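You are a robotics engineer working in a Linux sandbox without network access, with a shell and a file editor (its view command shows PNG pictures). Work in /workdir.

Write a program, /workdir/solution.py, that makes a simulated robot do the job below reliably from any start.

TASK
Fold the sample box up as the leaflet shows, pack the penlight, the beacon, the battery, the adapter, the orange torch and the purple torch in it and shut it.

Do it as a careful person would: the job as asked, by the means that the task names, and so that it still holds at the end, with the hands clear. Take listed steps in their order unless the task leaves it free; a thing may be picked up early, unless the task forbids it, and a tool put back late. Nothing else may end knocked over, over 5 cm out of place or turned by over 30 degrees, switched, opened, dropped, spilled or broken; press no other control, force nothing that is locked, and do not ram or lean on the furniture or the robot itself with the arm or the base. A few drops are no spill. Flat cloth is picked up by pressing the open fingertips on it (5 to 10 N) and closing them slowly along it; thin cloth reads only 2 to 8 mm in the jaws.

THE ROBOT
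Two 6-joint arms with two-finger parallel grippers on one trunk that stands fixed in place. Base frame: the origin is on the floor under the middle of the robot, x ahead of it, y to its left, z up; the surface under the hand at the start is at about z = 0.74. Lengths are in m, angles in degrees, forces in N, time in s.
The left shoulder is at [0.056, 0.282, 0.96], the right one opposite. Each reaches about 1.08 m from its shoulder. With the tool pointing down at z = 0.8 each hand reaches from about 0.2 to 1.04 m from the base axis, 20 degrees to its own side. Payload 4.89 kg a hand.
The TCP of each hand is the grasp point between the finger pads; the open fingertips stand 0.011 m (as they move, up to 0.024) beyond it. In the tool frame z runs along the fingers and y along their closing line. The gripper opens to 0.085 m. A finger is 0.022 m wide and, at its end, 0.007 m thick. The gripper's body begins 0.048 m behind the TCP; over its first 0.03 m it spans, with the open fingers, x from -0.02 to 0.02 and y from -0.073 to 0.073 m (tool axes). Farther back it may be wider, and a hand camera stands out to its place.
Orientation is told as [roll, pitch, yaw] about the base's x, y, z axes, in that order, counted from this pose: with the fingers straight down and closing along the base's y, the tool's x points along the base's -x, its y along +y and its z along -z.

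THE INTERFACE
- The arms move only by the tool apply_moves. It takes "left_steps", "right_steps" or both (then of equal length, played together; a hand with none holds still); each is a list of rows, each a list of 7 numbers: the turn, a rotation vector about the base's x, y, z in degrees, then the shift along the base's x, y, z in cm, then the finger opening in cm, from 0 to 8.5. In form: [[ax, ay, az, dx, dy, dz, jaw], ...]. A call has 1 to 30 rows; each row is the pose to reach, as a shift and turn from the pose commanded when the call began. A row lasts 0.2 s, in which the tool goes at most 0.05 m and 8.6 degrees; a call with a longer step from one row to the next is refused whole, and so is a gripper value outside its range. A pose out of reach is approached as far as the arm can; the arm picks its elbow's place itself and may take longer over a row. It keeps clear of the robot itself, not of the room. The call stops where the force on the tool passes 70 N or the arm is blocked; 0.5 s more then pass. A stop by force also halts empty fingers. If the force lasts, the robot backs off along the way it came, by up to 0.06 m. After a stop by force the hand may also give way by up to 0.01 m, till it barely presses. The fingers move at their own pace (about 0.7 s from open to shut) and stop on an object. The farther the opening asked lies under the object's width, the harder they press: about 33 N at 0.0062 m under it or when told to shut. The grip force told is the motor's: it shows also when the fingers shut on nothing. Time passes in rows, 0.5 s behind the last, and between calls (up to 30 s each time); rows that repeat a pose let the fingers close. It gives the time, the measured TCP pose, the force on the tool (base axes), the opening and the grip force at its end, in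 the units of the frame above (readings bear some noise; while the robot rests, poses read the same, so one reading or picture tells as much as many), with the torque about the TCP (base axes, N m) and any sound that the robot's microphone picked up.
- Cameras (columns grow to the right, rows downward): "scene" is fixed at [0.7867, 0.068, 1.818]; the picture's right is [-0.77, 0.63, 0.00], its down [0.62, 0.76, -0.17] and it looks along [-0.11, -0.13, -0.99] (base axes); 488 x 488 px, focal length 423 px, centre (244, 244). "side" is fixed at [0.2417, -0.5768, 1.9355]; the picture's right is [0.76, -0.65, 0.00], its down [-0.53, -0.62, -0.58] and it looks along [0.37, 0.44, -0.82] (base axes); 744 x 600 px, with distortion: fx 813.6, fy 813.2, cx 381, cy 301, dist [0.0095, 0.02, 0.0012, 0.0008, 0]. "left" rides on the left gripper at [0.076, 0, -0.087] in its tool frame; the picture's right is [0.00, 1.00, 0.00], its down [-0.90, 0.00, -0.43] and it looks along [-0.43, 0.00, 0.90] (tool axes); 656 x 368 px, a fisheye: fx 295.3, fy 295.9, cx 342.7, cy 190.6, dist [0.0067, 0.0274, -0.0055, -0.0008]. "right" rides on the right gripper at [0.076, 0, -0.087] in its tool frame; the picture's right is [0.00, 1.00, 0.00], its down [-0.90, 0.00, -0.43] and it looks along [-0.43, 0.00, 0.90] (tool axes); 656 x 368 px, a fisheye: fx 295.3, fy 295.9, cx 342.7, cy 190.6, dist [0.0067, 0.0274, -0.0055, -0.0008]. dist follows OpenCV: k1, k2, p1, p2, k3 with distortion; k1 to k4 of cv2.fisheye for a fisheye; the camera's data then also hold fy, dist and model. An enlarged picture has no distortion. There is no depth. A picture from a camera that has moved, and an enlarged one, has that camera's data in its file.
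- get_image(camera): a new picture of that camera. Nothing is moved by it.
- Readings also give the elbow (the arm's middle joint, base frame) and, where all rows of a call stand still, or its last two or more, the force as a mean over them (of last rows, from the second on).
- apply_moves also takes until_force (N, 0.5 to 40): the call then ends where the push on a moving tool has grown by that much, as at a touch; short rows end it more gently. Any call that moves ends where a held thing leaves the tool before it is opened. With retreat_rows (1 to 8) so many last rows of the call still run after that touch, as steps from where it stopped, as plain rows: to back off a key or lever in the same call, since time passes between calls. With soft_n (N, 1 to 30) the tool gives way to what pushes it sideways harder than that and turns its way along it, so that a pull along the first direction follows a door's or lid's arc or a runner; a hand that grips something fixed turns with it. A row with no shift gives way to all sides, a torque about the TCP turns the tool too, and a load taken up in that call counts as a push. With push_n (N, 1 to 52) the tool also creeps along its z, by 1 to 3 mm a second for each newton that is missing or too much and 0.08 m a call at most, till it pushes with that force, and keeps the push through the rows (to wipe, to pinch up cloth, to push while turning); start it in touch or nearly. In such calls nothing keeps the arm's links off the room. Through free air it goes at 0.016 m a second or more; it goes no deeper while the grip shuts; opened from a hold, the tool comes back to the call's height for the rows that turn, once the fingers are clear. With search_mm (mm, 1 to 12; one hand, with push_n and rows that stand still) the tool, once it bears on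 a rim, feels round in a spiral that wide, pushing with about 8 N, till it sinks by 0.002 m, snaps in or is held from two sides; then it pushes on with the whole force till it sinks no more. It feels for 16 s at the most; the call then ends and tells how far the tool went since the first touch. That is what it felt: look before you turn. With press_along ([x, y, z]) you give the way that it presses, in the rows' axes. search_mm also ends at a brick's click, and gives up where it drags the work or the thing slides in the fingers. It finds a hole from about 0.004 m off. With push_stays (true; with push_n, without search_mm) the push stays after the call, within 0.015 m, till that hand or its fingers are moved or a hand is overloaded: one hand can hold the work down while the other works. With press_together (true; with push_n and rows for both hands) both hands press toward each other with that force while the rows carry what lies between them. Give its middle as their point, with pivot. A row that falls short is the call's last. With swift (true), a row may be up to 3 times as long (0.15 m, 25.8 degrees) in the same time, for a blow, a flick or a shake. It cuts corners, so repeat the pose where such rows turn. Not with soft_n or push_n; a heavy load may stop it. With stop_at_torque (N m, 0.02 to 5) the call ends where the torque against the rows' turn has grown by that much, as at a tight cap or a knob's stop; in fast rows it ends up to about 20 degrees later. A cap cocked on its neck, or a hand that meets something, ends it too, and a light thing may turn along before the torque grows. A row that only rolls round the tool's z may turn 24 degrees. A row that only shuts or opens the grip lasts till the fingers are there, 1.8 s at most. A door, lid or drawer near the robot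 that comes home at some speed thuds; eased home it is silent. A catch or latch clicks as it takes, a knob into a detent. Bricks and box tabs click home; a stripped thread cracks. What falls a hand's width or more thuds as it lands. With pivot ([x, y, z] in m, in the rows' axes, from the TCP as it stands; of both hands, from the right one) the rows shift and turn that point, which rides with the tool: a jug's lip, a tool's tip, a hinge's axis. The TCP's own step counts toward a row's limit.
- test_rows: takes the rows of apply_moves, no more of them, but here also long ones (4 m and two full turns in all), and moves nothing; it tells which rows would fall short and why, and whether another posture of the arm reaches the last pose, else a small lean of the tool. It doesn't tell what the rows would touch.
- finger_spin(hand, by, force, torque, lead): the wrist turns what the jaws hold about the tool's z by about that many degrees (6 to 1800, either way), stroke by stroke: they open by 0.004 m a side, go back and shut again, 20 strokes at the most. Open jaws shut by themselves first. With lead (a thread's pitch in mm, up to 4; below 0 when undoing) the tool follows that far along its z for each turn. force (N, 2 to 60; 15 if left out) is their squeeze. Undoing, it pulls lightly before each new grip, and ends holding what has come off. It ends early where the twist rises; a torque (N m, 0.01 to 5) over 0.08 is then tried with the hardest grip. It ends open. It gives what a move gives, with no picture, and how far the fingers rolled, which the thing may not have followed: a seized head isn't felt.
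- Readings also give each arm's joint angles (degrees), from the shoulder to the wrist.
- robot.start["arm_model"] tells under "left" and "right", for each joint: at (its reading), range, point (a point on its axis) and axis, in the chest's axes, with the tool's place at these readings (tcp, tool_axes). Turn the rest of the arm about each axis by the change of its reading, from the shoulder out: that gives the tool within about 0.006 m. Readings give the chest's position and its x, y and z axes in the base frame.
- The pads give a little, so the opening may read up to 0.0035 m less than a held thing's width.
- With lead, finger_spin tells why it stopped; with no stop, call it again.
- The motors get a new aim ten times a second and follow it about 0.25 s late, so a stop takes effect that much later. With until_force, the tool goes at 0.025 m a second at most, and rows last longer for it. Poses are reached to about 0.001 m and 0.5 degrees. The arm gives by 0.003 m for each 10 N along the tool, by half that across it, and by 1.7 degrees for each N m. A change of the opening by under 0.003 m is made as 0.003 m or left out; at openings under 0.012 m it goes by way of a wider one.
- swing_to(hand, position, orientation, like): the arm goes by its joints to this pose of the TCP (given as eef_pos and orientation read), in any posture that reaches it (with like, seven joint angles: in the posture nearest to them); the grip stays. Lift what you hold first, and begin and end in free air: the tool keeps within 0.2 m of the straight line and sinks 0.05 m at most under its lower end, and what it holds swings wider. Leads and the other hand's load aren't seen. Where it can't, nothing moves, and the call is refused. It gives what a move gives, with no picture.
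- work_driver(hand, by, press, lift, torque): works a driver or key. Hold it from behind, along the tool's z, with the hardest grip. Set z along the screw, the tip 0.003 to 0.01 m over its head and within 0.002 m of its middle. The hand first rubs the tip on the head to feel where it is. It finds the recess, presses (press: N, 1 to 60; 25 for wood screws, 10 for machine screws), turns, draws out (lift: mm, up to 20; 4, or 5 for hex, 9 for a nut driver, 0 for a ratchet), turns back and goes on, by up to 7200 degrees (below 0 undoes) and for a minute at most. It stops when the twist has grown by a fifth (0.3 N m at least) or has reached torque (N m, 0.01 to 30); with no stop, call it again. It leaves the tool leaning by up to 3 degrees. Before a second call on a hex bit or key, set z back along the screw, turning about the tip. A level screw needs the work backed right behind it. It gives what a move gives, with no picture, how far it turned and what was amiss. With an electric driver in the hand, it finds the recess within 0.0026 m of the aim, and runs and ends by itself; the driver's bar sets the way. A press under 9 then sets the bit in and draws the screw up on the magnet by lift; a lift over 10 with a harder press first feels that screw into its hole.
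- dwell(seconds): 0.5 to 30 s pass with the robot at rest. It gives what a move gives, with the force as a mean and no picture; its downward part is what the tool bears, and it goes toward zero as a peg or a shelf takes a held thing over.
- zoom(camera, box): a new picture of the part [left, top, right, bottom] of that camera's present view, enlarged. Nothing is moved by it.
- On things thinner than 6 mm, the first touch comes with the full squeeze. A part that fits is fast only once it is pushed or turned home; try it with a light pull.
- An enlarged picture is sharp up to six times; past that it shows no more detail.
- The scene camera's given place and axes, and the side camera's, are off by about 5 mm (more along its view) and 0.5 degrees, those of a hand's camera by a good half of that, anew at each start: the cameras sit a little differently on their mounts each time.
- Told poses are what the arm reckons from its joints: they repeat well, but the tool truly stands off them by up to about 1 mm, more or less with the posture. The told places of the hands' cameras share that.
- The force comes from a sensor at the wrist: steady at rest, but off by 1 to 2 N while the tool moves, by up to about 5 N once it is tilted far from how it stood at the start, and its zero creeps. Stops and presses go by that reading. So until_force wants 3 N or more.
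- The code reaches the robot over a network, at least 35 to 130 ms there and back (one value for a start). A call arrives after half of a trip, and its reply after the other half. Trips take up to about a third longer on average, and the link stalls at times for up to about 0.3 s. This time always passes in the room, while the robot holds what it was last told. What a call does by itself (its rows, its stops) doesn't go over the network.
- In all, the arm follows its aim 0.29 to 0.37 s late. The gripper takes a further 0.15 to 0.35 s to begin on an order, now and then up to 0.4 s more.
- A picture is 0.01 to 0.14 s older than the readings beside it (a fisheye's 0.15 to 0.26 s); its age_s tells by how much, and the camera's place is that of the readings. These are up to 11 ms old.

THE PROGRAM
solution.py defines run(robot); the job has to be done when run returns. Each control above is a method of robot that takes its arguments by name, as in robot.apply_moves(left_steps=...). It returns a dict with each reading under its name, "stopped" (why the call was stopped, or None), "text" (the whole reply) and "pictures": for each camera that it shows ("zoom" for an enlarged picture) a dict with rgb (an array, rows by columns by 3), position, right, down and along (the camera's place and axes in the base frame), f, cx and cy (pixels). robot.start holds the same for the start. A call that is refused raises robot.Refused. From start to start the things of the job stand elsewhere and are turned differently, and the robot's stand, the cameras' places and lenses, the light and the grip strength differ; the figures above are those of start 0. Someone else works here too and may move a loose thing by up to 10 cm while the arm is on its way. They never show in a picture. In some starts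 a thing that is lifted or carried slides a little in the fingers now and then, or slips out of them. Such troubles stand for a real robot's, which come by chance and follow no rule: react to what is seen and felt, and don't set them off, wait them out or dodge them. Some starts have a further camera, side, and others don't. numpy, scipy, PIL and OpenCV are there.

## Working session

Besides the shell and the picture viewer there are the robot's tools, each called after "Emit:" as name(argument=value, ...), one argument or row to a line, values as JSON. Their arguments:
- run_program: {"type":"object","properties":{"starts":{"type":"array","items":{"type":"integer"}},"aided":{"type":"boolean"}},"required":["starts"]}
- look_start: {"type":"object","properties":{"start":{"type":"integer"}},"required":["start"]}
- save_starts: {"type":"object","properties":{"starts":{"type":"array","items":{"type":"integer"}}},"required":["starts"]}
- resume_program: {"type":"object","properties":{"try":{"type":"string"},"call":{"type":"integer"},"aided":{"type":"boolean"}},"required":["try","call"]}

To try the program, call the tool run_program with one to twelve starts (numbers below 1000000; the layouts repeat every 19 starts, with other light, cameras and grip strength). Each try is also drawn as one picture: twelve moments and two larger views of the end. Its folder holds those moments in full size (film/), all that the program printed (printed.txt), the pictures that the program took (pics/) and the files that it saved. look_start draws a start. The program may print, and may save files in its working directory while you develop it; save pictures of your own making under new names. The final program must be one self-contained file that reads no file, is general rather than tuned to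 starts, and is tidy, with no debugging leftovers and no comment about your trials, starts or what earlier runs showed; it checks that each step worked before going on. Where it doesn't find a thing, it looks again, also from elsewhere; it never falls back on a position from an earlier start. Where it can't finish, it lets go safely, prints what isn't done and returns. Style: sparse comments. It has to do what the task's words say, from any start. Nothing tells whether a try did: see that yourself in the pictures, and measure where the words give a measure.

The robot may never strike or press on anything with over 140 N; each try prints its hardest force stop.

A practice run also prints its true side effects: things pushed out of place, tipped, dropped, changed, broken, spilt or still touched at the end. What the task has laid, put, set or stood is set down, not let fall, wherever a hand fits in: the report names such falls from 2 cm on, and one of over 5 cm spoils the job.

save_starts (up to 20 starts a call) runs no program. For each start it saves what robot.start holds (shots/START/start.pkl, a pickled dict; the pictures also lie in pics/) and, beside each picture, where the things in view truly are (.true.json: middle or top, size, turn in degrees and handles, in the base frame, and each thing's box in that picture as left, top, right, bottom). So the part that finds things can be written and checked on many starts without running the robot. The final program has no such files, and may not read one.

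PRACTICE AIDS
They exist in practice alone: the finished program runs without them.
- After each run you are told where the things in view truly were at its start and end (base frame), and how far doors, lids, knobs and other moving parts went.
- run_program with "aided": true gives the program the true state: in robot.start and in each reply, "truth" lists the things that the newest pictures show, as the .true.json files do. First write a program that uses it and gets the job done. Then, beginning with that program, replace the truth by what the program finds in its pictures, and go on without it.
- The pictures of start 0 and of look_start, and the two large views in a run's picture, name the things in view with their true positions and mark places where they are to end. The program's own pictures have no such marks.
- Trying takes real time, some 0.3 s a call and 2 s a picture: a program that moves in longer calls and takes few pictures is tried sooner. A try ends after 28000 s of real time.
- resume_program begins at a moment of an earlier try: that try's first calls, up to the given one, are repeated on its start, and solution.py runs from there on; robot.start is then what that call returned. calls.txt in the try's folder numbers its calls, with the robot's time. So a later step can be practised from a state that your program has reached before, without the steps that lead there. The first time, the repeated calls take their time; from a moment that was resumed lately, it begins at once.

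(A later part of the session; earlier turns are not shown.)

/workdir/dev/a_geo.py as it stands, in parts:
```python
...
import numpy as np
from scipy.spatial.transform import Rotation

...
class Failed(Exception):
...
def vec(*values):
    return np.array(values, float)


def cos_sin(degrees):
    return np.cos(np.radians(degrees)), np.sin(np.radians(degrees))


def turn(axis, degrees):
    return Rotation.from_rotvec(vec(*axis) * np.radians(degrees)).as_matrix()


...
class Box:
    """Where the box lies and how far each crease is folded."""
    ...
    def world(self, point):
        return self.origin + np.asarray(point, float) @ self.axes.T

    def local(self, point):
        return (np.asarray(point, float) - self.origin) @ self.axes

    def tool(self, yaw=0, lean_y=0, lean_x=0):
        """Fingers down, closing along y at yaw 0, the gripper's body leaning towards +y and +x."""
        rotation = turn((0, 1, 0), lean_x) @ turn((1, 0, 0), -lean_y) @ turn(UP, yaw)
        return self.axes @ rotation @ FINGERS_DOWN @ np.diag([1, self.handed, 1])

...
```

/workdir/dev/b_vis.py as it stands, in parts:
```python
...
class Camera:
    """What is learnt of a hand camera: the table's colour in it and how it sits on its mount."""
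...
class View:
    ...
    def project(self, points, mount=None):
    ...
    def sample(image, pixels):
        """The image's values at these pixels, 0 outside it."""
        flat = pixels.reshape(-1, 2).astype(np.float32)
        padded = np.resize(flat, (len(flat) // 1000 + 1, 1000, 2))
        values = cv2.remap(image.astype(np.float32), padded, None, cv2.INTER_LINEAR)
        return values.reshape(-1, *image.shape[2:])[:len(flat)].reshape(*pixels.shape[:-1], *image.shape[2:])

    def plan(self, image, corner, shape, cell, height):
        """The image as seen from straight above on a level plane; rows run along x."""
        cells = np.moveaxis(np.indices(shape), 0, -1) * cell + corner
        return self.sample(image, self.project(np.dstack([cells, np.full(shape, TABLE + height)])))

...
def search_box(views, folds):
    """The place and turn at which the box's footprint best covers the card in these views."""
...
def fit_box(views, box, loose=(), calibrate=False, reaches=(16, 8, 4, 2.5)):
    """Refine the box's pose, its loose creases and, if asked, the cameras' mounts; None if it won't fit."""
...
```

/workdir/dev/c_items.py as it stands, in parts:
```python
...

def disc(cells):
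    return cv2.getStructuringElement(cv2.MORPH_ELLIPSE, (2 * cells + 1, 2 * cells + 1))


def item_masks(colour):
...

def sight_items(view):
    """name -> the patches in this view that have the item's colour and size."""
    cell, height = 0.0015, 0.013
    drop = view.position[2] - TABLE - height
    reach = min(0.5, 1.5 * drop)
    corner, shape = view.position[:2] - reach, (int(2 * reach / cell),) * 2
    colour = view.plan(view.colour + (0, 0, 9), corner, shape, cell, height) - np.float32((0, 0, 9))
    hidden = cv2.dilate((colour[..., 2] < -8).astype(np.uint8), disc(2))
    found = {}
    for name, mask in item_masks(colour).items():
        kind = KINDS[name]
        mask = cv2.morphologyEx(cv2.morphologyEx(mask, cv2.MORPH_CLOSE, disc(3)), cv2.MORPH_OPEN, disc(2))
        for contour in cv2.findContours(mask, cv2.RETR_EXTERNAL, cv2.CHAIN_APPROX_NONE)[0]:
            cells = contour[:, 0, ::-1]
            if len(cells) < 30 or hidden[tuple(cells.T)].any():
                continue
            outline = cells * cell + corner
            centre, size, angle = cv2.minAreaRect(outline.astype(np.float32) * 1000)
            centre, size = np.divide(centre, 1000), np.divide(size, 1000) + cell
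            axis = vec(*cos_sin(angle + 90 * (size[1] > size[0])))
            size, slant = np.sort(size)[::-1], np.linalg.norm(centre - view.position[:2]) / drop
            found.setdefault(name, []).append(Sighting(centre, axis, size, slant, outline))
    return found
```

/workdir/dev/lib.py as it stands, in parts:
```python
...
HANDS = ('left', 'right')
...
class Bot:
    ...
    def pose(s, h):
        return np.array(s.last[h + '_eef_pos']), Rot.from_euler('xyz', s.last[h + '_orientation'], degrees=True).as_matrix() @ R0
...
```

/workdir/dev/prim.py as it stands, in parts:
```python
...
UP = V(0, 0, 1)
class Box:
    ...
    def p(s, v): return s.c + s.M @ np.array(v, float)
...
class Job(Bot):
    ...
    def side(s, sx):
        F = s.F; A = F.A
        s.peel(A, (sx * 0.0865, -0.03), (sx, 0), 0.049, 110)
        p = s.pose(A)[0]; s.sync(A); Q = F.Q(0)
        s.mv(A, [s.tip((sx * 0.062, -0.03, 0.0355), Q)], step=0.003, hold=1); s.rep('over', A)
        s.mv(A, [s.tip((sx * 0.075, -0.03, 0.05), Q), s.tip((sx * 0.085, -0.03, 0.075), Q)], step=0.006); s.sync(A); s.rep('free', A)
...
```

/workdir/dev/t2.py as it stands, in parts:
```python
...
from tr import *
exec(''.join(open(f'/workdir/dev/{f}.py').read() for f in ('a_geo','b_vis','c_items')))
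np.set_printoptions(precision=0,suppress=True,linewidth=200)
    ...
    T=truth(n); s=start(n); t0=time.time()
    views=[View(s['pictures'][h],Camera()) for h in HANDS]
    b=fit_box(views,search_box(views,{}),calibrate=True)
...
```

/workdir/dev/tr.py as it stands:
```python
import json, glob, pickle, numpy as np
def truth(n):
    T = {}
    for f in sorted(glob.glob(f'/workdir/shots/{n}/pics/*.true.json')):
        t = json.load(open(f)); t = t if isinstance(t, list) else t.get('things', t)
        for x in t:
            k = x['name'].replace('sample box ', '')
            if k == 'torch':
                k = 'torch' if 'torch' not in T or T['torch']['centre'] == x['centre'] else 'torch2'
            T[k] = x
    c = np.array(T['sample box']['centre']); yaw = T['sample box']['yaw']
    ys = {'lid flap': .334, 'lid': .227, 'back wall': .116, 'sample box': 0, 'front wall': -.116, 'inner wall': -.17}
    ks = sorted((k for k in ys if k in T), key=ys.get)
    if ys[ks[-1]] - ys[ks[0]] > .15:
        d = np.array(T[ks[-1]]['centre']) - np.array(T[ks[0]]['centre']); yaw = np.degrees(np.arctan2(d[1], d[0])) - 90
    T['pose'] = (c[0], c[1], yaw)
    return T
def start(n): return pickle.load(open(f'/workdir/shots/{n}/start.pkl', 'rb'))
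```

View /workdir/tmp/a.png

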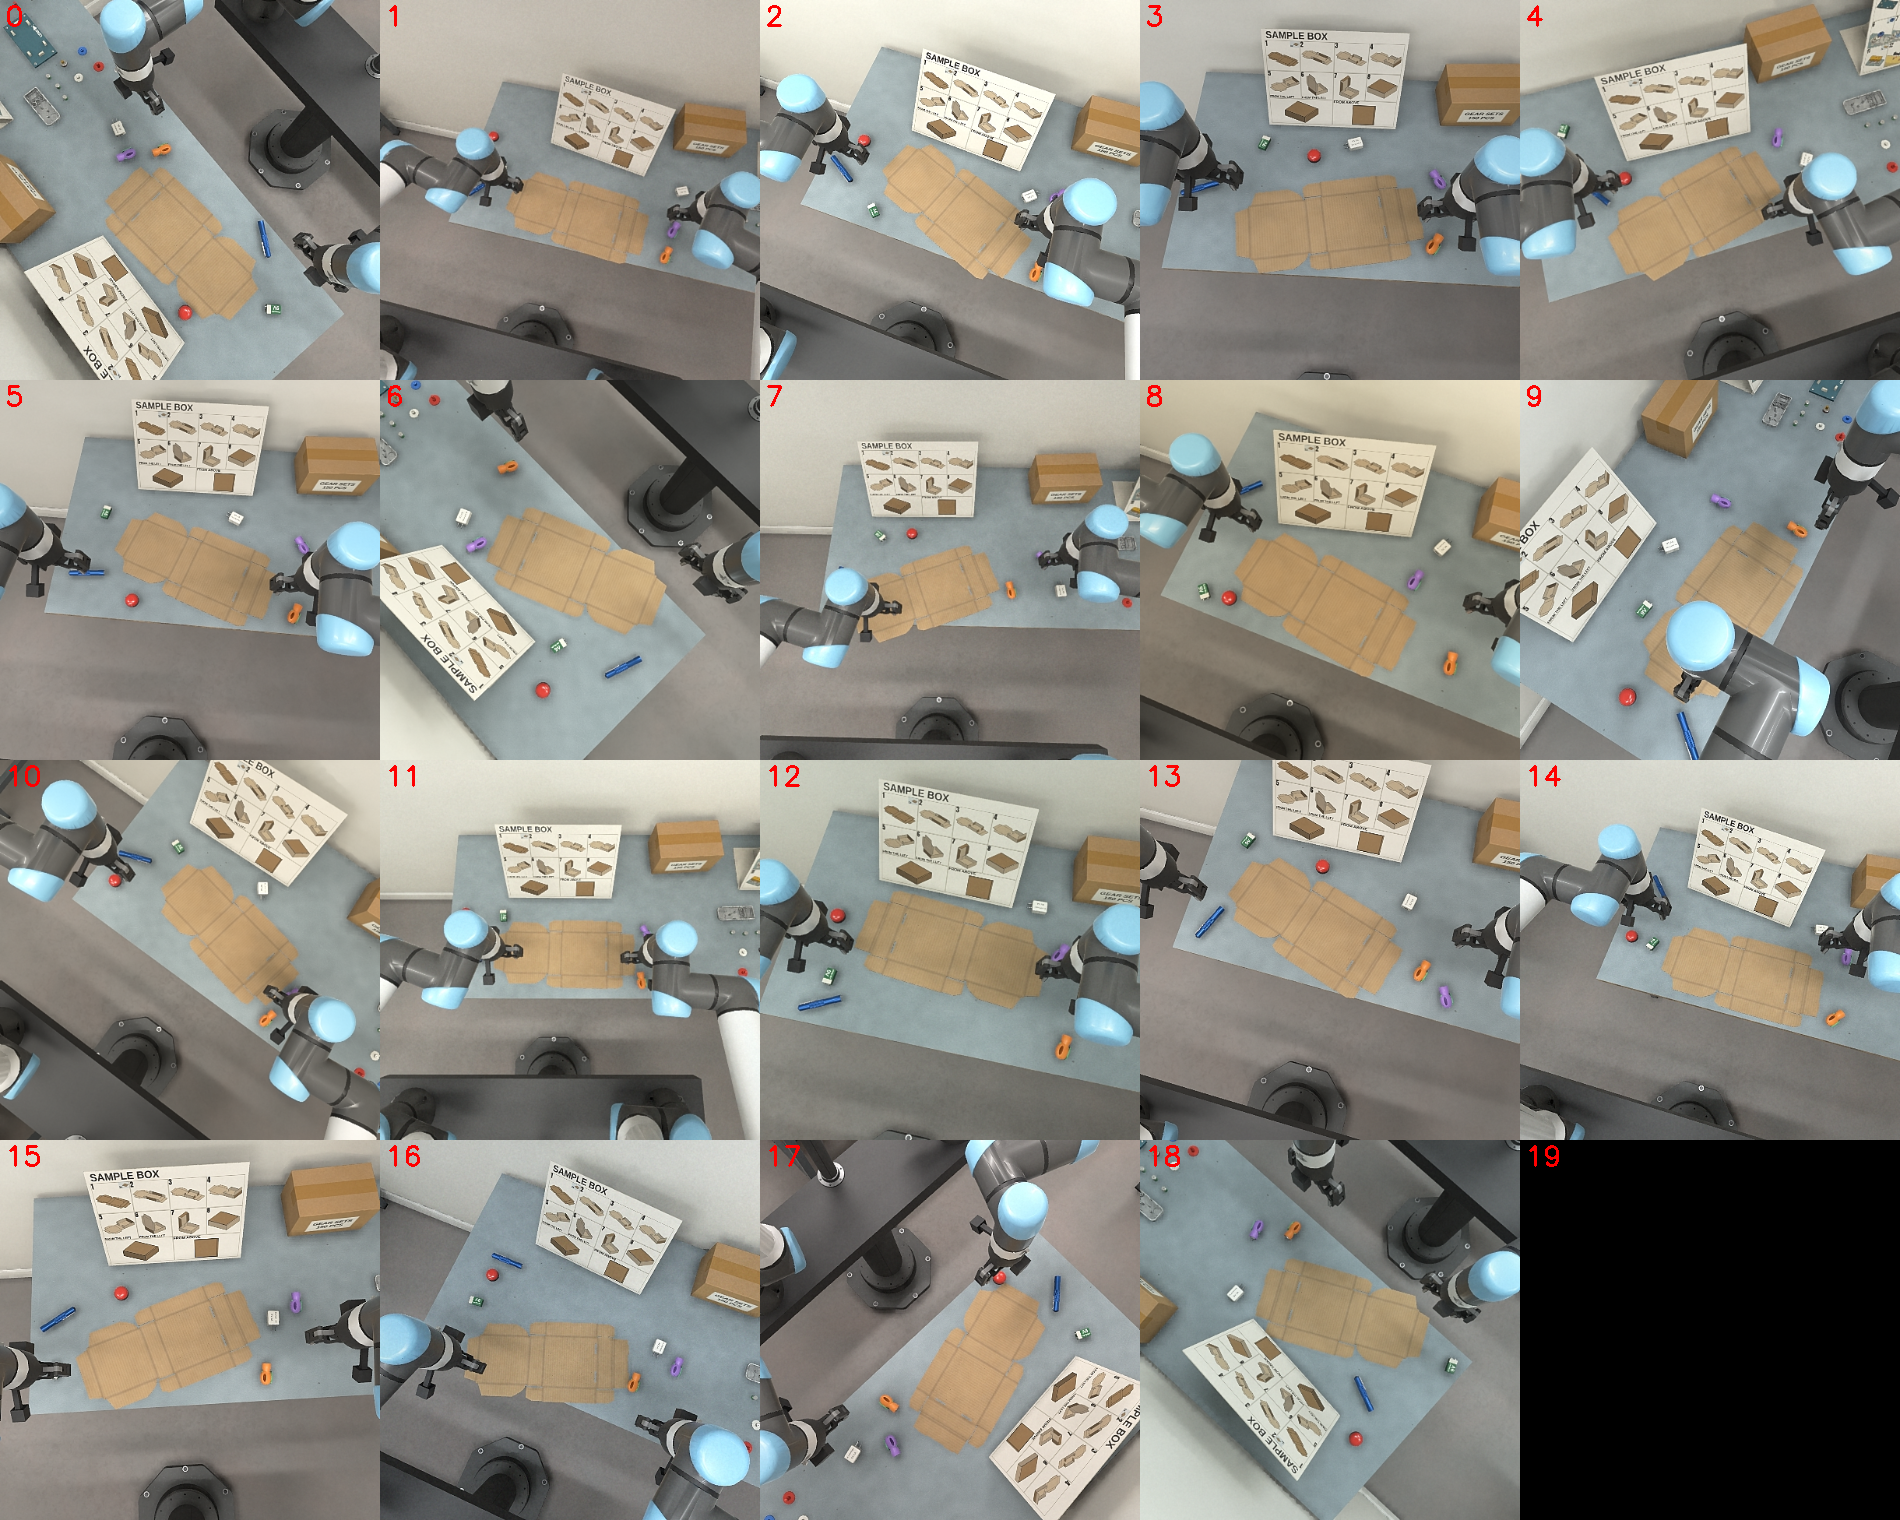

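```bash
cd /workdir/dev; python3 - <<'E'
from tr import *
exec(open('a_geo.py').read())
for n in range(19):
    T=truth(n); b=Box(*T['pose'],{})
    o=[]
    for k in ('penlight','beacon','battery','adapter','torch','torch2'):
        if k in T:
            l=b.local(T[k]['centre']); o.append(f"{k[:3]}({l[0]*1e3:.0f},{l[1]*1e3:.0f})w{T[k]['centre'][1]:.2f}")
    print(n,np.round(T['pose'],2),*o)
T=truth(0)
for k,v in T.items():
    if k!='pose' and 'now' not in v: print(k,{a:b for a,b in v.items() if a not in('box','name')})
E
```

```text
0 [ 0.8  -0.04  6.59] pen(-192,262)w0.20 bea(146,239)w0.21 bat(-51,426)w0.38 ada(-123,-346)w-0.40 tor(-170,-182)w-0.24 tor(-76,-255)w-0.30
1 [ 0.62 -0.18 -4.76] pen(-9,485)w0.30 bea(221,524)w0.32 bat(102,435)w0.24 ada(220,-306)w-0.51 tor(-53,-285)w-0.46 tor(50,-296)w-0.48
2 [  0.58  -0.09 -20.87] pen(-155,462)w0.40 bea(-25,479)w0.37 bat(-188,274)w0.23 ada(200,-101)w-0.26 tor(6,-264)w-0.34 tor(254,-173)w-0.34
3 [ 0.71 -0.07  9.91] pen(160,458)w0.41 bea(225,98)w0.07 bat(293,252)w0.23 ada(250,-33)w-0.06 tor(-104,-217)w-0.30 tor(95,-277)w-0.32
4 [ 0.64 -0.09 13.29] pen(211,325)w0.28 bea(207,223)w0.17 bat(452,328)w0.33 ada(-26,-324)w-0.41 tor(-113,-220)w-0.33 tor(79,-278)w-0.34
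5 [  0.76  -0.17 -19.38] pen(-176,396)w0.26 bea(-200,215)w0.10 bat(49,448)w0.24 ada(215,24)w-0.22 tor(-24,-281)w-0.43 tor(214,-231)w-0.46
6 [ 0.72 -0.11 23.67] pen(213,319)w0.27 bea(367,125)w0.16 bat(228,117)w0.09 ada(-11,-314)w-0.40 tor(-224,-254)w-0.43 tor(45,-239)w-0.31
7 [ 0.68 -0.04 20.26] pen(150,384)w0.37 bea(249,55)w0.10 bat(280,179)w0.23 ada(-156,-409)w-0.48 tor(-100,-231)w-0.29 tor(-26,-399)w-0.42
8 [ 0.58 -0.11 -9.11] pen(184,479)w0.34 bea(-137,321)w0.23 bat(-159,396)w0.31 ada(330,-160)w-0.32 tor(22,-329)w-0.44 tor(189,-133)w-0.27
9 [ 0.69  0.01 -6.82] pen(-118,408)w0.43 bea(63,424)w0.42 bat(175,217)w0.20 ada(239,30)w0.01 tor(-45,-245)w-0.23 tor(199,-191)w-0.20
10 [  0.75  -0.06 -10.71] pen(-57,498)w0.44 bea(-166,484)w0.44 bat(81,422)w0.34 ada(188,101)w0.00 tor(-110,-227)w-0.27 tor(3,-229)w-0.29
11 [ 0.61 -0.16 -1.25] pen(-10,453)w0.29 bea(154,481)w0.32 bat(148,329)w0.16 ada(83,-390)w-0.55 tor(-102,-218)w-0.38 tor(86,-243)w-0.41
12 [ 8.3000e-01  2.0000e-02 -1.8568e+02] pen(-262,-220)w0.26 bea(-3,-277)w0.29 bat(-186,-225)w0.26 ada(199,287)w-0.29 tor(-184,444)w-0.41 tor(69,385)w-0.37
13 [ 7.000e-01  1.000e-02 -1.765e+01] pen(-169,346)w0.39 bea(170,156)w0.11 bat(116,404)w0.36 ada(225,-132)w-0.18 tor(53,-274)w-0.27 tor(25,-371)w-0.35
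14 [ 0.64 -0.14 -1.02] pen(247,467)w0.33 bea(22,497)w0.36 bat(15,414)w0.28 ada(234,-152)w-0.29 tor(-70,-249)w-0.38 tor(157,-262)w-0.40
15 [ 0.74 -0.07 18.08] pen(196,365)w0.34 bea(205,156)w0.14 bat(48,425)w0.35 ada(-49,-247)w-0.32 tor(-190,-163)w-0.28 tor(-24,-336)w-0.39
16 [ 0.67 -0.1  20.98] pen(355,239)w0.25 bea(298,287)w0.28 bat(198,338)w0.29 ada(52,-295)w-0.35 tor(-64,-214)w-0.32 tor(-8,-357)w-0.43
17 [ 0.72 -0.15 15.49] pen(99,406)w0.27 bea(-88,357)w0.17 bat(233,333)w0.23 ada(-196,-347)w-0.54 tor(-183,-171)w-0.36 tor(-107,-273)w-0.44
18 [ 0.74 -0.1  26.57] pen(227,212)w0.19 bea(371,225)w0.26 bat(64,459)w0.33 ada(22,-271)w-0.34 tor(-222,-154)w-0.34 tor(-192,-270)w-0.43
sample box {'centre': [0.8, -0.042, 0.741], 'size': [0.173, 0.183, 0.003], 'yaw': 7.0, 'tilt': 0, 'foot_top_z': [0.74, 0.743]}
penlight {'centre': [0.579, 0.196, 0.749], 'size': [0.116, 0.021, 0.018], 'yaw': -118.0, 'tilt': 0, 'foot_top_z': [0.739, 0.758]}
inside {'top': [0.8, -0.04, 0.743], 'size': [0.146, 0.146], 'yaw': 7.0}
beacon {'centre': [0.918, 0.212, 0.753], 'size': [0.044, 0.044, 0.026], 'yaw': 97.0, 'tilt': 0, 'foot_top_z': [0.74, 0.766]}
battery {'centre': [0.7, 0.375, 0.748], 'size': [0.048, 0.026, 0.017], 'yaw': -42.0, 'tilt': 0, 'foot_top_z': [0.74, 0.757]}
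adapter {'centre': [0.718, -0.4, 0.751], 'size': [0.06, 0.034, 0.022], 'yaw': -104.0, 'tilt': 0, 'foot_top_z': [0.74, 0.762]}
torch {'centre': [0.652, -0.242, 0.751], 'size': [0.063, 0.026, 0.036], 'yaw': -15.0, 'tilt': 105, 'foot_top_z': [0.732, 0.77]}
torch2 {'centre': [0.754, -0.304, 0.751], 'size': [0.063, 0.026, 0.036], 'yaw': -12.0, 'tilt': 105, 'foot_top_z': [0.732, 0.77]}
```

```bash
cd /workdir/dev; cat > t3.py <<'E'
from tr import *
exec(''.join(open(f'/workdir/dev/{f}.py').read() for f in ('a_geo','b_vis','c_items')))
ims=[]
for key in ('torch','torch2','adapter'):
  c=[]
  for n in range(19):
    T=truth(n); s=start(n)
    for h in HANDS:
        v=View(s['pictures'][h],Camera())
        t=T[key]; p=np.array(t['centre']); sl=np.linalg.norm(p[:2]-v.position[:2])/(v.position[2]-.75)
        px=v.project(p)
        if 20<px[1]<340 and 20<px[0]<630: c.append((sl,n,v,t))
  c.sort(key=lambda x:x[0])
  row=[]
  for sl,n,v,t in c[:7]:
    g=np.moveaxis(np.mgrid[-.05:.05:.0005,-.05:.05:.0005],0,-1)[...,::-1]*(1,-1); R=turn(UP,t['yaw'])[:2,:2]
    P=np.dstack([g@R.T+t['centre'][:2],np.full(g.shape[:2],t['centre'][2])])
    im=v.sample(v.data['rgb'],v.project(P)).astype(np.uint8)[...,::-1].copy()
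    cv2.putText(im,f"{n} s{sl:.1f} {t['size'][0]} t{t['tilt']}",(3,12),0,.4,(0,0,0)); cv2.circle(im,(100,100),2,(0,0,0),-1); row.append(im)
  ims.append(np.hstack(row))
cv2.imwrite('/workdir/tmp/a.png',np.vstack(ims))
print({tuple(truth(n)[k]['size']) for n in range(19) for k in ('torch','torch2')})
E
python3 t3.py
```

```text
{(0.063, 0.026, 0.036)}
```

View /workdir/tmp/a.png

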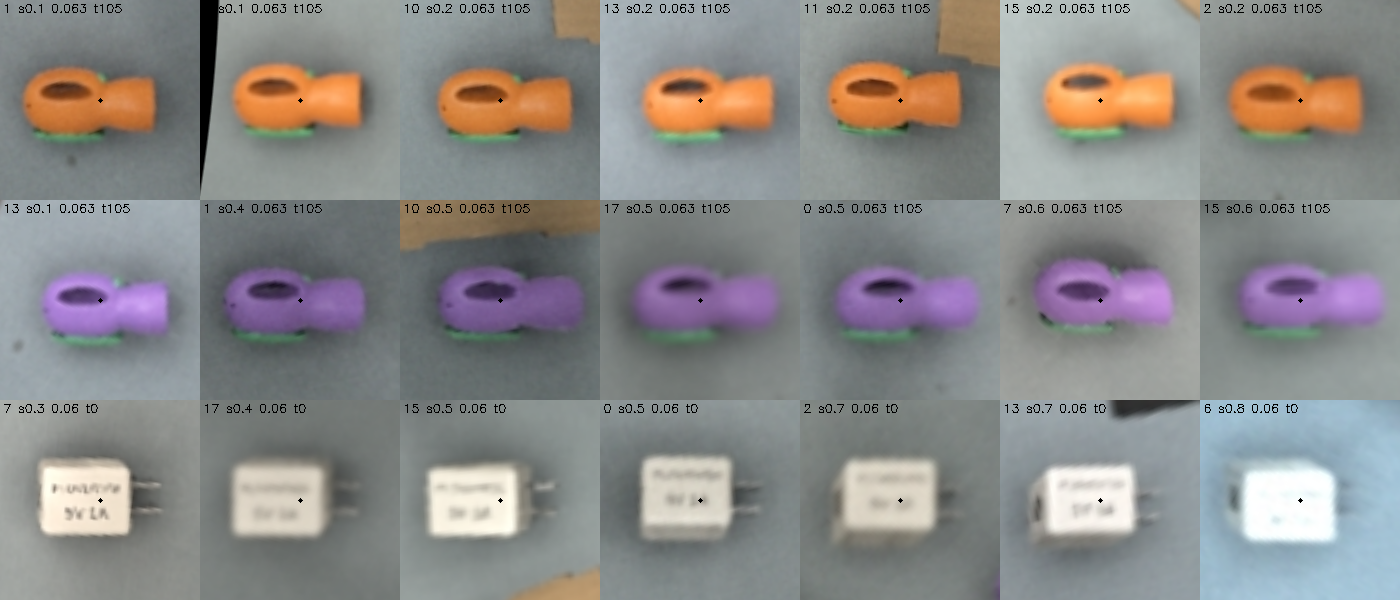

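```bash
cd /workdir/dev; cat > t4.py <<'E'
from tr import *
exec(open('a_geo.py').read())
np.set_printoptions(precision=0,suppress=True,linewidth=200)
for n in range(19):
    T=truth(n); s=start(n); p=s['pictures']['scene']; im=p['rgb'].astype(float)
    ax=np.array([p['right'],p['down'],p['along']]); c=np.array(p['position'])
    ray=lambda u:np.c_[(u-(p['cx'],p['cy']))/p['f'],np.ones(len(u))]@ax
    pr=lambda P:(lambda q:q[...,:2]/q[...,2:]*p['f']+(p['cx'],p['cy']))((P-c)@ax.T)
    g=np.moveaxis(np.mgrid[.45:1.35:.002,-.7:.6:.002],0,-1); P=np.dstack([g,np.full(g.shape[:2],.742)])
    pl=cv2.remap(p['rgb'],pr(P).astype(np.float32),None,cv2.INTER_LINEAR)
    L=np.log(pl.astype(float)+4); b=Box(*T['pose'],{})
    at=lambda w:((np.array(w)[:2]-(.45,-.7))/.002).astype(int)
    tab=np.median([L[tuple(at(b.world((x,y,0))))] for x,y in((.15,0),(0,-.21),(0,.37),(.14,.25),(.1,-.19))],0)
    d=L-tab; m=((d[...,0]-d[...,2]>.1)&(d.mean(2)>.12)&(d[...,0]-d[...,2]<.36)).astype(np.uint8)
    m=cv2.morphologyEx(cv2.morphologyEx(m,cv2.MORPH_OPEN,np.ones((2,2))),cv2.MORPH_CLOSE,np.ones((9,9))); m=cv2.morphologyEx(m,cv2.MORPH_OPEN,np.ones((25,25)))
    pts=g[m>0]; pts=pts[pts[:,0]>b.pose[0]+.1]; loc=b.local(np.c_[pts,np.full(len(pts),.74)])[:,:2]
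    dist=lambda q:np.min(np.linalg.norm(loc-q,axis=1))*1e3
    print(n,'side %.0f wing %.0f'%(min(dist((.152,.005)),dist((.152,.06))),min(dist((.138,.215)),dist((.138,.275)))),*[f"{k[:3]}{dist(b.local(T[k]['centre'])[:2]):.0f}" for k in ('penlight','beacon','battery','adapter','torch','torch2') if dist(b.local(T[k]['centre'])[:2])<110],end=' | ')
E
python3 t4.py; cd ..; python3 - <<'E'
import cv2,glob,numpy as np
ims=[cv2.imread(f) for n in (0,6) for f in glob.glob(f'/workdir/shots/{n}/pics/*side.png')]
print(len(ims)); cv2.imwrite('/workdir/tmp/a.png',np.hstack([cv2.resize(i,(int(i.shape[1]*600/i.shape[0]),600)) for i in ims]))
E
```

```text
0 side 44 wing 84 bea76 | 1 side 102 wing 138 bea82 | 2 side 80 wing 41 | 3 side 171 wing 232 bat85 ada69 | 4 side 60 wing 132 bea68 tor108 | 5 side 163 wing 115 | 6 side 86 wing 212 bat82 tor97 | 7 side 150 wing 245 bea74 bat98 | 8 side 103 wing 44 pen102 | 9 side 166 wing 159 ada79 | 10 side 117 wing 81 ada75 | 11 side 77 wing 92 bat83 | 12 side 10 wing 39 ada74 | 13 side 121 wing 79 bea71 bat76 | 14 side 91 wing 135 ada103 | 15 side 108 wing 187 bea105 | 16 side 185 wing 297 | 17 side 43 wing 105 bat74 | 18 side 66 wing 195 bea79 ada107 | 2
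```

View /workdir/tmp/a.png

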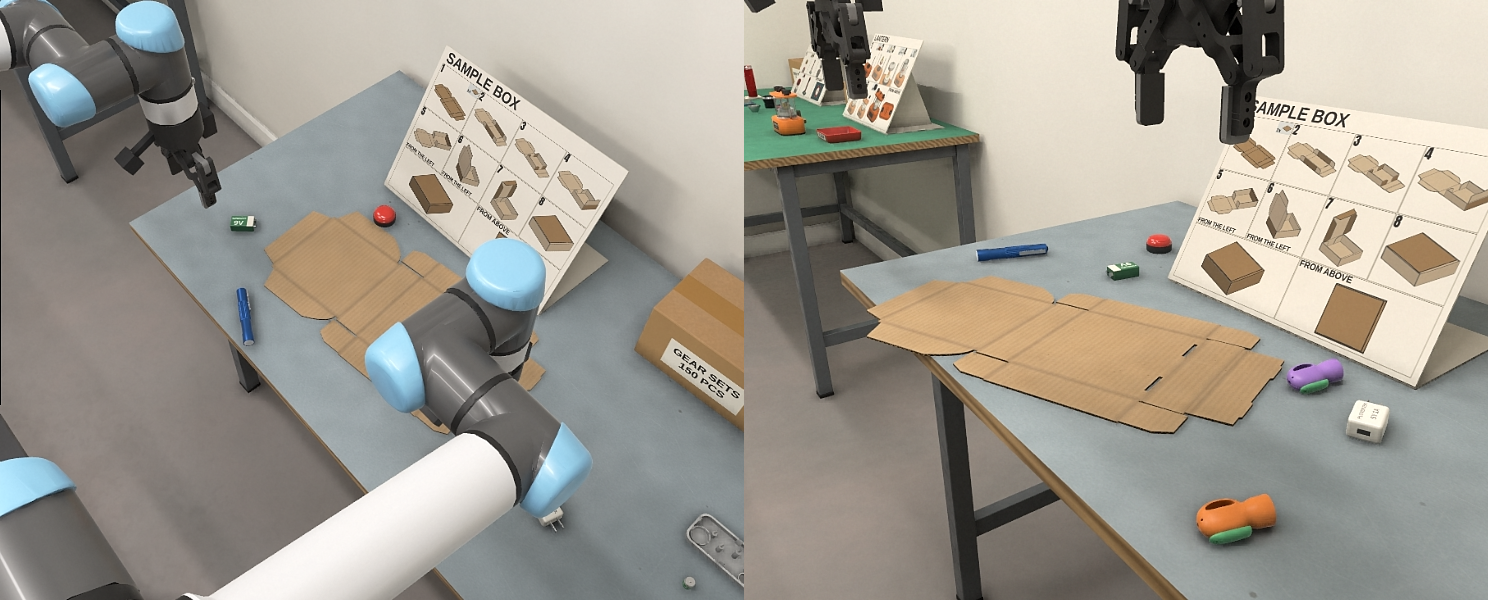

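```bash
cd /workdir/dev
python3 - <<'E'
import re
s=open('c_items.py').read()
old=s[:s.index('def disc')]
new='''

# patch: length and width of the coloured part; width: in the jaws; slot: x, y and tool yaw in the box
Kind = namedtuple('Kind', 'patch height width slot')
KINDS = {
    'penlight': Kind((0.115, 0.019), 0.018, 0.019, (0.0, 0.064, 0)),
    'beacon': Kind((0.042, 0.042), 0.026, 0.044, (0.010, -0.053, 90)),
    'battery': Kind((0.046, 0.026), 0.017, 0.026, (0.047, -0.016, 0)),
    'adapter': Kind((0.044, 0.034), 0.022, 0.034, (-0.034, -0.020, 0)),
    'orange torch': Kind((0.063, 0.032), 0.026, 0.025, (-0.037, 0.025, 0)),
    'purple torch': Kind((0.063, 0.032), 0.026, 0.025, (0.037, 0.025, 0)),
}
TORCH_HEAD = 0.02
# axis points to the narrower end; doubt is how far the patch's size is off, slant allowed for
Sighting = namedtuple('Sighting', 'centre axis slant doubt')


'''
s=s.replace(old,new)
s=s[:s.index('def sight_items')]+'''def measure_patch(kind, cells, eye, height):
    """A patch of colour, given as places on a level plane at that height, taken for an item."""
    drop = eye[2] - TABLE - height
    cells = cells + (eye[:2] - cells) * (kind.height / 2 - height) / drop
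    centre, size, angle = cv2.minAreaRect(cells.astype(np.float32) * 1000)
    centre, size = np.divide(centre, 1000), np.divide(size, 1000) + 0.001
    axis = vec(*cos_sin(angle + 90 * (size[1] > size[0])))
    if (cells.mean(0) - centre) @ axis > 0:
        axis = -axis
    slant = np.linalg.norm(centre - eye[:2]) / drop
    excess = np.sort(size)[::-1] - kind.patch
    doubt = max(-excess.min(), excess.max() - kind.height * slant, 0)
    measure_patch.sizes[slant] = np.sort(size)[::-1] #DBG
    return Sighting(centre, axis, slant, doubt)
measure_patch.sizes = {} #DBG


def sight_items(view):
    """name -> the patches in this view that have the item's colour and about its size."""
    cell, height = 0.0015, 0.013
    reach = min(0.5, 1.3 * (view.position[2] - TABLE))
    corner, shape = view.position[:2] - reach, (int(2 * reach / cell),) * 2
    colour = view.plan(view.colour + (0, 0, 9), corner, shape, cell, height) - np.float32((0, 0, 9))
    unseen = cv2.dilate((colour[..., 2] < -8).astype(np.uint8), disc(2))
    found = {name: [] for name in KINDS}
    for name, mask in item_masks(colour).items():
        mask = cv2.morphologyEx(cv2.morphologyEx(mask, cv2.MORPH_CLOSE, disc(3)), cv2.MORPH_OPEN, disc(2))
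        for contour in cv2.findContours(mask, cv2.RETR_EXTERNAL, cv2.CHAIN_APPROX_NONE)[0]:
            if len(contour) < 30:
                continue
            cells = np.argwhere(cv2.fillPoly(np.zeros_like(mask), [contour], 1))
            sighting = measure_patch(KINDS[name], cells * cell + corner, view.position, height)
            if sighting.doubt < 0.012 and sighting.slant < 1.2 and not unseen[tuple(cells.T)].any():
                found[name].append(sighting)
    return found
'''
open('c_items.py','w').write(s)
E
cat > d_arm.py <<'E'


Pose = namedtuple('Pose', 'position rotation jaw')
PAD = 0.011


def finger_reach(jaw):
    """How far the fingertips stand beyond the TCP."""
    return 0.0102 + 0.013 * np.sqrt(max(0, 1 - (jaw / 0.085) ** 2))


def tip_pose(point, rotation, jaw=0):
    return Pose(point - rotation[:, 2] * finger_reach(jaw), rotation, jaw)


def raised(pose, by):
    return pose._replace(position=pose.position + UP * by)


def attitude(pose):
    return Rotation.from_matrix(pose.rotation @ FINGERS_DOWN).as_rotvec()


def turn_between(a, b):
    return np.degrees(np.linalg.norm(attitude(b) - attitude(a)))


def blend(a, b, share):
    """Turns go by way of the fingers-down pose, which keeps the wrist off its limits."""
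    rotation = Rotation.from_rotvec(attitude(a) * (1 - share) + attitude(b) * share).as_matrix()
    return Pose(a.position * (1 - share) + b.position * share, rotation @ FINGERS_DOWN, b.jaw)


def hand_points(pose, load):
    """Points on the underside of the fingers, what they hold, the knuckles, the body and the camera."""
    half, reach = pose.jaw / 2, finger_reach(pose.jaw)
    levels = ((0, max(PAD, load), half + 0.007, reach), (0, 0.018, half + 0.028, -0.02),
              (0, 0.04, 0.055, -0.06), (0.076, 0.02, 0.02, -0.07))
    points = [(x + a * dx, b * dy, z) for x, dx, dy, z in levels
              for a in (-1, -0.5, 0, 0.5, 1) for b in (-1, 0, 1)]
    return pose.position + np.array(points) @ pose.rotation.T


def overlap(pose, obstacles, margin, load=0):
    """How far the hand has to rise to be above the obstacle points that come within margin of it."""
    hand = hand_points(pose, load)
    near = cdist(hand[:, :2], obstacles[:, :2]) < margin
    return np.where(near, obstacles[:, 2] - hand[:, 2:], -1).max()


class Arm:
    def __init__(self, robot, side):
        self.robot, self.side, self.camera, self.clicks = robot, side, Camera(), 0
        self.read(robot.start)
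        self.aim = Pose(self.position, self.rotation, min(self.opening, 0.085))

    def read(self, reply):
        self.position, self.force = vec(*reply[self.side + '_eef_pos']), vec(*reply[self.side + '_contact_force'])
        self.rotation = Rotation.from_euler('xyz', reply[self.side + '_orientation'], True).as_matrix() @ FINGERS_DOWN
        self.opening = reply[self.side + '_opening']
        self.tip = self.position + self.rotation[:, 2] * finger_reach(self.opening)
        self.clicks += reply.get('text', '').partition('heard')[2].partition('\n')[0].count('click')

    def sync(self, loaded=False):
        """Take the measured pose for the commanded one, less what the arm gives under its load."""
        along = self.rotation[:, 2]
        give = 0.00015 * (self.force + along * (self.force @ along)) * loaded
        self.aim = Pose(self.position - give, self.rotation, self.aim.jaw)

    def send(self, rows, **how):
        steps = [[*Rotation.from_matrix(row.rotation @ self.aim.rotation.T).as_rotvec(degrees=True).tolist(),
                  *((row.position - self.aim.position) * 100).tolist(), float(row.jaw * 100)] for row in rows]
        reply = self.robot.apply_moves(**{self.side + '_steps': steps}, **how)
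        self.read(reply)
        self.aim, stopped = rows[-1], reply['stopped']
        if not stopped and 'push_n' not in how and np.linalg.norm(self.position - self.aim.position) > 0.015:
            stopped = 'it fell short'
        if stopped or 'push_n' in how:
            self.sync(loaded=True)
        return stopped

    def move(self, *poses, step=0.045, rest=0, **how):
        """Go through the poses; True if a touch that was asked for ended it."""
        rows = []
        for a, b in zip((self.aim, *poses), poses):
            count = int(max(np.linalg.norm(b.position - a.position) / step, turn_between(a, b) / 8.4)) + 1
            rows += [blend(a, b, (k + 1) / count) for k in range(count)]
        rows += rows[-1:] * rest
        for first in range(0, len(rows), 30):
            batch = rows[first:first + 30]
            stopped = self.send(batch, **how)
            if not stopped:
                continue
            if 'held thing' in stopped:
                reached = np.argmin([np.linalg.norm(row.position - self.position) for row in batch])
                return self.move(*rows[first + reached:], step=step, **how)
            if 'until_force' in how and 'as was asked' in stopped:
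                return True
            raise Failed(f'the {self.side} arm stopped: {stopped}')
        return False

    def touch(self, pose, force=4, step=0.004):
        return self.move(pose, step=step, until_force=force)

    def press(self, force, way, *poses, **how):
        self.move(*poses or [self.aim], rest=0 if poses else 4, push_n=force, press_along=way.tolist(), **how)

    def withdraw(self, *poses, step=0.015):
        """Move out of a loaded touch into free air."""
        self.move(*poses, step=step, rest=1)
        self.sync()

    def set_jaw(self, jaw):
        self.move(self.aim._replace(jaw=min(jaw, 0.085)), rest=1)

    def wait(self, seconds):
        self.read(self.robot.dwell(seconds=seconds))

    def look(self):
        return View(self.robot.get_image(camera=self.side)['pictures'][self.side], self.camera)
E
grep -rh "heard" ../runs/02[34]*/printed.txt | head -3; grep -rh "STOP" ../runs/*/printed.txt | cut -c1-160| sort | uniq -c | sort -rn | head -8; ls ../runs/024_start1/pics | head; head -3 ../runs/024_start1/calls.txt
```

```text
    heard: click, click
      3   STOP row 8 (right hand): the force on the tool changed by as muc
      3   STOP row 8 (left hand): the force on the tool changed by as much
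      2   STOP row 10 (right hand): the force on the tool passed its limit at 76 N (the readings are from after the stop); the commanded pose is now the measured one
      1   STOP stopped in row 8 (right hand): the force on the tool changed by as much as was asked; the commanded pose now lies on the row's line, as far along as the 
      1   STOP stopped in row 8 (left hand): the force on the tool changed by as much as was asked; the commanded pose now lies on the row's line, as far along as the t
      1   STOP stopped in row 12 (right hand): the force on the tool changed by as much as was asked; the commanded pose now lies on the row's line, as far along as the
      1   STOP stopped in row 11 (left hand): the force on the tool changed by as much as was asked; the commanded pose now lies on the row's line, as far along as the 
      1   STOP row 9 (right hand): the force on the tool passed its limit at 76 N (the readings are from after the stop); the commanded pose is now the measured one
123_side.json
123_side.png
124_scene.json
124_scene.png
143_zoom.json
143_zoom.png
1 1.3 s apply_moves
2 4.9 s apply_moves
3 6.5 s apply_moves
```

```bash
cd /workdir/dev; python3 - <<'E'
from tr import *
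np.set_printoptions(precision=3,suppress=True,linewidth=200)
s=start(0); m=s['arm_model']; print(m.keys() if hasattr(m,'keys') else m)
for h in ('left','right'):
    a=m[h]
    for k,v in a.items():
        if isinstance(v,list) and isinstance(v[0],dict):
            for j in v: print(j)
        else: print(k,v)
print([k for k in s])
for n in range(19):
    s=start(n); j=s['arm_model']['left']['joints']; print(n,s['chest position'],j[0]['point'],j[1]['point'],end='; ')
E
```

```text
dict_keys(['left', 'right'])
at [1.7, 6.26, 0.0, 100.46, 106.73, 89.97, 1.7]
range [[-170.0, 170.0], [-95.0, 112.0], [0.0, 0.0], [2.0, 164.0], [-66.0, 273.0], [-170.0, 170.0], [-175.0, 175.0]]
point [[0.06, 0.42, 0.0], [0.0559, 0.2821, 0.0], [0.0559, 0.2821, 0.0], [0.1061, 0.4116, 0.4225], [0.4814, 0.4005, 0.3097], [0.4776, 0.2735, 0.3097], [0.5776, 0.2705, 0.2097]]
axis [[0.0, 0.0, -1.0], [0.0297, 0.9996, 0.0], [0.0, 0.0, 0.0], [0.0297, 0.9996, 0.0], [-0.0297, -0.9996, 0.0], [0.9996, -0.0297, 0.0001], [-0.0001, 0.0005, 1.0]]
slides [False, False, False, False, False, False, False]
tcp [0.5776, 0.2704, 0.0676]
tool_axes [[-1.0, 0.0001, -0.0001], [0.0001, 1.0, -0.0005], [0.0001, -0.0005, -1.0]]
at [-1.12, 12.68, 0.0, 91.82, 104.49, 90.0, -1.11]
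range [[-170.0, 170.0], [-95.0, 112.0], [0.0, 0.0], [2.0, 164.0], [-66.0, 273.0], [-170.0, 170.0], [-175.0, 175.0]]
point [[0.06, -0.42, 0.0], [0.0627, -0.282, 0.0], [0.0627, -0.282, 0.0], [0.1534, -0.4148, 0.4146], [0.5328, -0.4222, 0.3165], [0.5353, -0.2953, 0.3165], [0.6353, -0.2972, 0.2165]]
axis [[0.0, 0.0, 1.0], [0.0195, 0.9998, 0.0], [0.0, 0.0, 0.0], [0.0195, 0.9998, 0.0], [-0.0195, -0.9998, 0.0], [-0.9998, 0.0195, 0.0002], [-0.0002, 0.0, -1.0]]
slides [False, False, False, False, False, False, False]
tcp [0.6353, -0.2972, 0.0744]
tool_axes [[-1.0, 0.0001, 0.0002], [0.0001, 1.0, 0.0], [-0.0002, 0.0, -1.0]]
['stopped', 'text', 'time', 'left_eef_pos', 'left_orientation', 'left_contact_force', 'left_ft_torque', 'left_opening', 'left_gripper_force', 'left_joint angles', 'left_elbow', 'right_eef_pos', 'right_orientation', 'right_contact_force', 'right_ft_torque', 'right_opening', 'right_gripper_force', 'right_joint angles', 'right_elbow', 'chest position', 'chest axes', 'pictures', 'arm_model']Traceback (most recent call last):
  File "<stdin>", line 12, in <module>
KeyError: 'joints'
```

```bash
cd /workdir/dev; cat > t5.py <<'E'
from tr import *
from scipy.spatial.distance import cdist
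exec(''.join(open(f'/workdir/dev/{f}.py').read() for f in ('a_geo','b_vis','c_items','d_arm')))
np.set_printoptions(precision=0,suppress=True,linewidth=200)
def spare(side,pose):
    base=vec(.06,.42*side,.96); z=pose.rotation[:,2]; w=pose.position-.242*z-base
    d=np.hypot(*w[:2]); az=np.arctan2(w[1],w[0])+side*np.arcsin(.133/d)
    rad=vec(np.cos(az),np.sin(az),0); a=np.cross(z,np.cross(rad,UP)); a/=np.linalg.norm(a); a*=np.sign(a@rad)
    w=w-.1*a
    return .817-np.hypot(w@rad,w[2])
def work(b):
    A=-b.handed; B=b.handed; t=lambda x,y,z,*r:tip_pose(b.world((x,y,z)),b.tool(*r))
    return np.array([spare(A,t(.152,-.005,.06)),spare(A,t(.135,-.12,.07)),spare(B,t(.135,.11,.07)),spare(B,t(.138,.215,.06)),spare(A,t(0,.2,.08,90,-26)),spare(A,t(.06,.03,.09)),spare(B,t(.01,-.053,.09)),spare(B,t(.047,-.016,.09))])
print({tuple(start(n)['chest position']) for n in range(19)})
for n in range(19):
    T=truth(n); p=np.array(T['pose']); b=Box(*p,{})
    c=sorted((np.linalg.norm((dx,dy,da*.003)),dx,dy,da) for dx in np.arange(0,-.2,-.01) for dy in np.arange(-.1,.101,.02) for da in (0,))
    m=next((q for q in c if work(Box(*(p+q[1:]),{})).min()>.008),None)
    it=[(k[:3],round(1e3*max(spare(s,tip_pose(vec(*T[k]['centre'][:2],.78),FINGERS_DOWN)) for s in(1,-1)))) for k in ('penlight','beacon','battery','adapter','torch','torch2')]
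    v=View(start(n)['pictures']['left'],Camera()); xs=np.arange(.3,.8,.002); tab=v.sample(v.table,v.project(np.c_[xs,xs*0+.3,xs*0+.74]))
    print(n,work(b)*1e3,np.array(m[1:3])*1e3,[i for i in it if i[1]<8],'edge %.0f'%((p[0]-xs[np.argmax(np.convolve(tab,np.ones(8),'valid')>7.5)])*1e3))
E
python3 t5.py
```

```text
{(0.0002, -0.0001, 0.9602), (-0.0, -0.0001, 0.96), (-0.0001, -0.0001, 0.96), (0.0002, 0.0002, 0.9601), (-0.0001, 0.0001, 0.9602), (0.0001, -0.0001, 0.9597), (0.0001, -0.0, 0.96), (0.0, -0.0, 0.9598), (-0.0001, 0.0002, 0.9599), (0.0002, 0.0001, 0.9601), (-0.0, 0.0001, 0.96), (0.0001, 0.0, 0.9599), (-0.0003, 0.0001, 0.96), (-0.0001, 0.0001, 0.96), (0.0001, -0.0001, 0.96), (0.0002, -0.0, 0.9602), (-0.0, -0.0001, 0.9601), (-0.0001, -0.0001, 0.9601), (-0.0, -0.0, 0.96)}
0 [-54. -11.  -7.  36.  58.  18.   2.  -4.] [-60. -20.] [] edge 262
1 [176. 226.  53. 101. 271. 239.  49.  47.] [0. 0.] [] edge 138
2 [209. 294.  99. 114. 238. 240. 157. 140.] [0. 0.] [] edge 139
3 [ 40.  78.  80. 134. 155. 112.  60.  62.] [0. 0.] [('bea', 1), ('ada', -47)] edge 170
4 [104. 137. 136. 200. 225. 179.  91. 100.] [0. 0.] [('bat', -30)] edge 127
5 [ 52. 122. -98. -84. 118. 102. -31. -52.] [-90.  60.] [('bat', 5), ('ada', -15)] edge 176
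6 [ 38.  48.  92. 170. 184. 124.  20.  35.] [0. 0.] [('bea', -59)] edge 185
7 [ 39.  65. 141. 209. 169. 118.  90. 100.] [0. 0.] [] edge 147
8 [189. 257. 111. 147. 255. 239. 129. 122.] [0. 0.] [] edge 75
9 [ 37. 110.  75.  95.  98.  84. 126. 110.] [0. 0.] [('ada', -44)] edge 160
10 [ 21.  90. -15.   4.  90.  73.  40.  23.] [-20.  20.] [('ada', -65)] edge 220
11 [175. 223.  83. 135. 274. 240.  69.  70.] [0. 0.] [] edge 176
12 [-93. -47. -31.   6.  15. -23. -12. -20.] [-100.   40.] [('ada', -30)] edge 253
13 [ 52. 139.  50.  52.  83.  85. 134. 110.] [0. 0.] [] edge 158
14 [142. 192.  78. 126. 238. 206.  72.  70.] [0. 0.] [] edge 135
15 [  1.  25.  70. 135. 135.  82.  28.  35.] [-10.   0.] [] edge 209
16 [ 80.  98. 133. 208. 217. 161.  66.  80.] [0. 0.] [] edge 131
17 [ 59.  78.  48. 118. 197. 141.  -5.   5.] [-20.   0.] [] edge 233
18 [ 18.  23.  83. 163. 169. 106.   4.  21.] [-10.   0.] [('bea', -2)] edge 206
```

```bash
cd /workdir/dev
sed -i 's/^from scipy.spatial.transform import Rotation/from scipy.ndimage import maximum_filter1d\nfrom scipy.spatial.distance import cdist\nfrom scipy.spatial.transform import Rotation/' a_geo.py
sed -i "s/            self.sync(loaded=True)/            self.sync(loaded=not stopped)/" d_arm.py
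cat > x1.py <<'E'
np.set_printoptions(precision=1,suppress=True,linewidth=200)
def run(robot):
    L, R = arms = [Arm(robot, s) for s in HANDS]
    views = [View(robot.start['pictures'][a.side], a.camera) for a in arms]
    box = fit_box(views, search_box(views, {}), calibrate=True); print(box.pose * (1e3, 1e3, 1))
    at = lambda x, y, z, tool, jaw=0: tip_pose(box.world((x, y, z)), tool, jaw)
    for arm, y, z, yaw in ((L, .40, .22, 0), (R, -.30, .18, 0), (L, .25, .15, -90), (R, -.10, .15, 90)):
        arm.move(at(-.02, y, z, box.tool(yaw)), rest=2); views.append(arm.look())
        box = fit_box(views, box, calibrate=True); print(box.pose * (1e3, 1e3, 1), fit_box.info[:4])
    print([np.r_[a.camera.mount[:3] * 1e3, np.degrees(a.camera.mount[3:])] for a in arms])
    L.move(at(-.02, .4, .22, box.tool(-60)))
    for force, jaw, d in ((8, .05, (-.02, 0)), (20, .05, (-.02, 0)), (8, .05, (0, .02)), (8, 0, (-.02, 0))):
        tool = box.tool(0)
        R.move(at(0, .03, .06, tool, jaw), at(0, .03, .015, tool, jaw)); R.touch(at(0, .03, -.004, tool, jaw)); print('touch', box.local(R.tip) * 1e3, R.force)
        R.press(force, -UP)
        R.press(force, -UP, *[R.aim._replace(position=R.aim.position + vec(*d, 0) * k / 4) for k in range(1, 5)]); print('drag', box.local(R.tip) * 1e3, R.force)
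        R.withdraw(raised(R.aim, .03)); R.move(at(0, 0, .15, tool), rest=2)
        new = fit_box([R.look(), L.look()], box, reaches=(30, 16, 8, 4, 2.5)); print(force, jaw, d, (new.pose - box.pose) * (1e3, 1e3, 1)); box = new
    print(box.pose * (1e3, 1e3, 1))
E
cat a_geo.py b_vis.py c_items.py d_arm.py x1.py > ../solution.py
```

```text
(no output)
```

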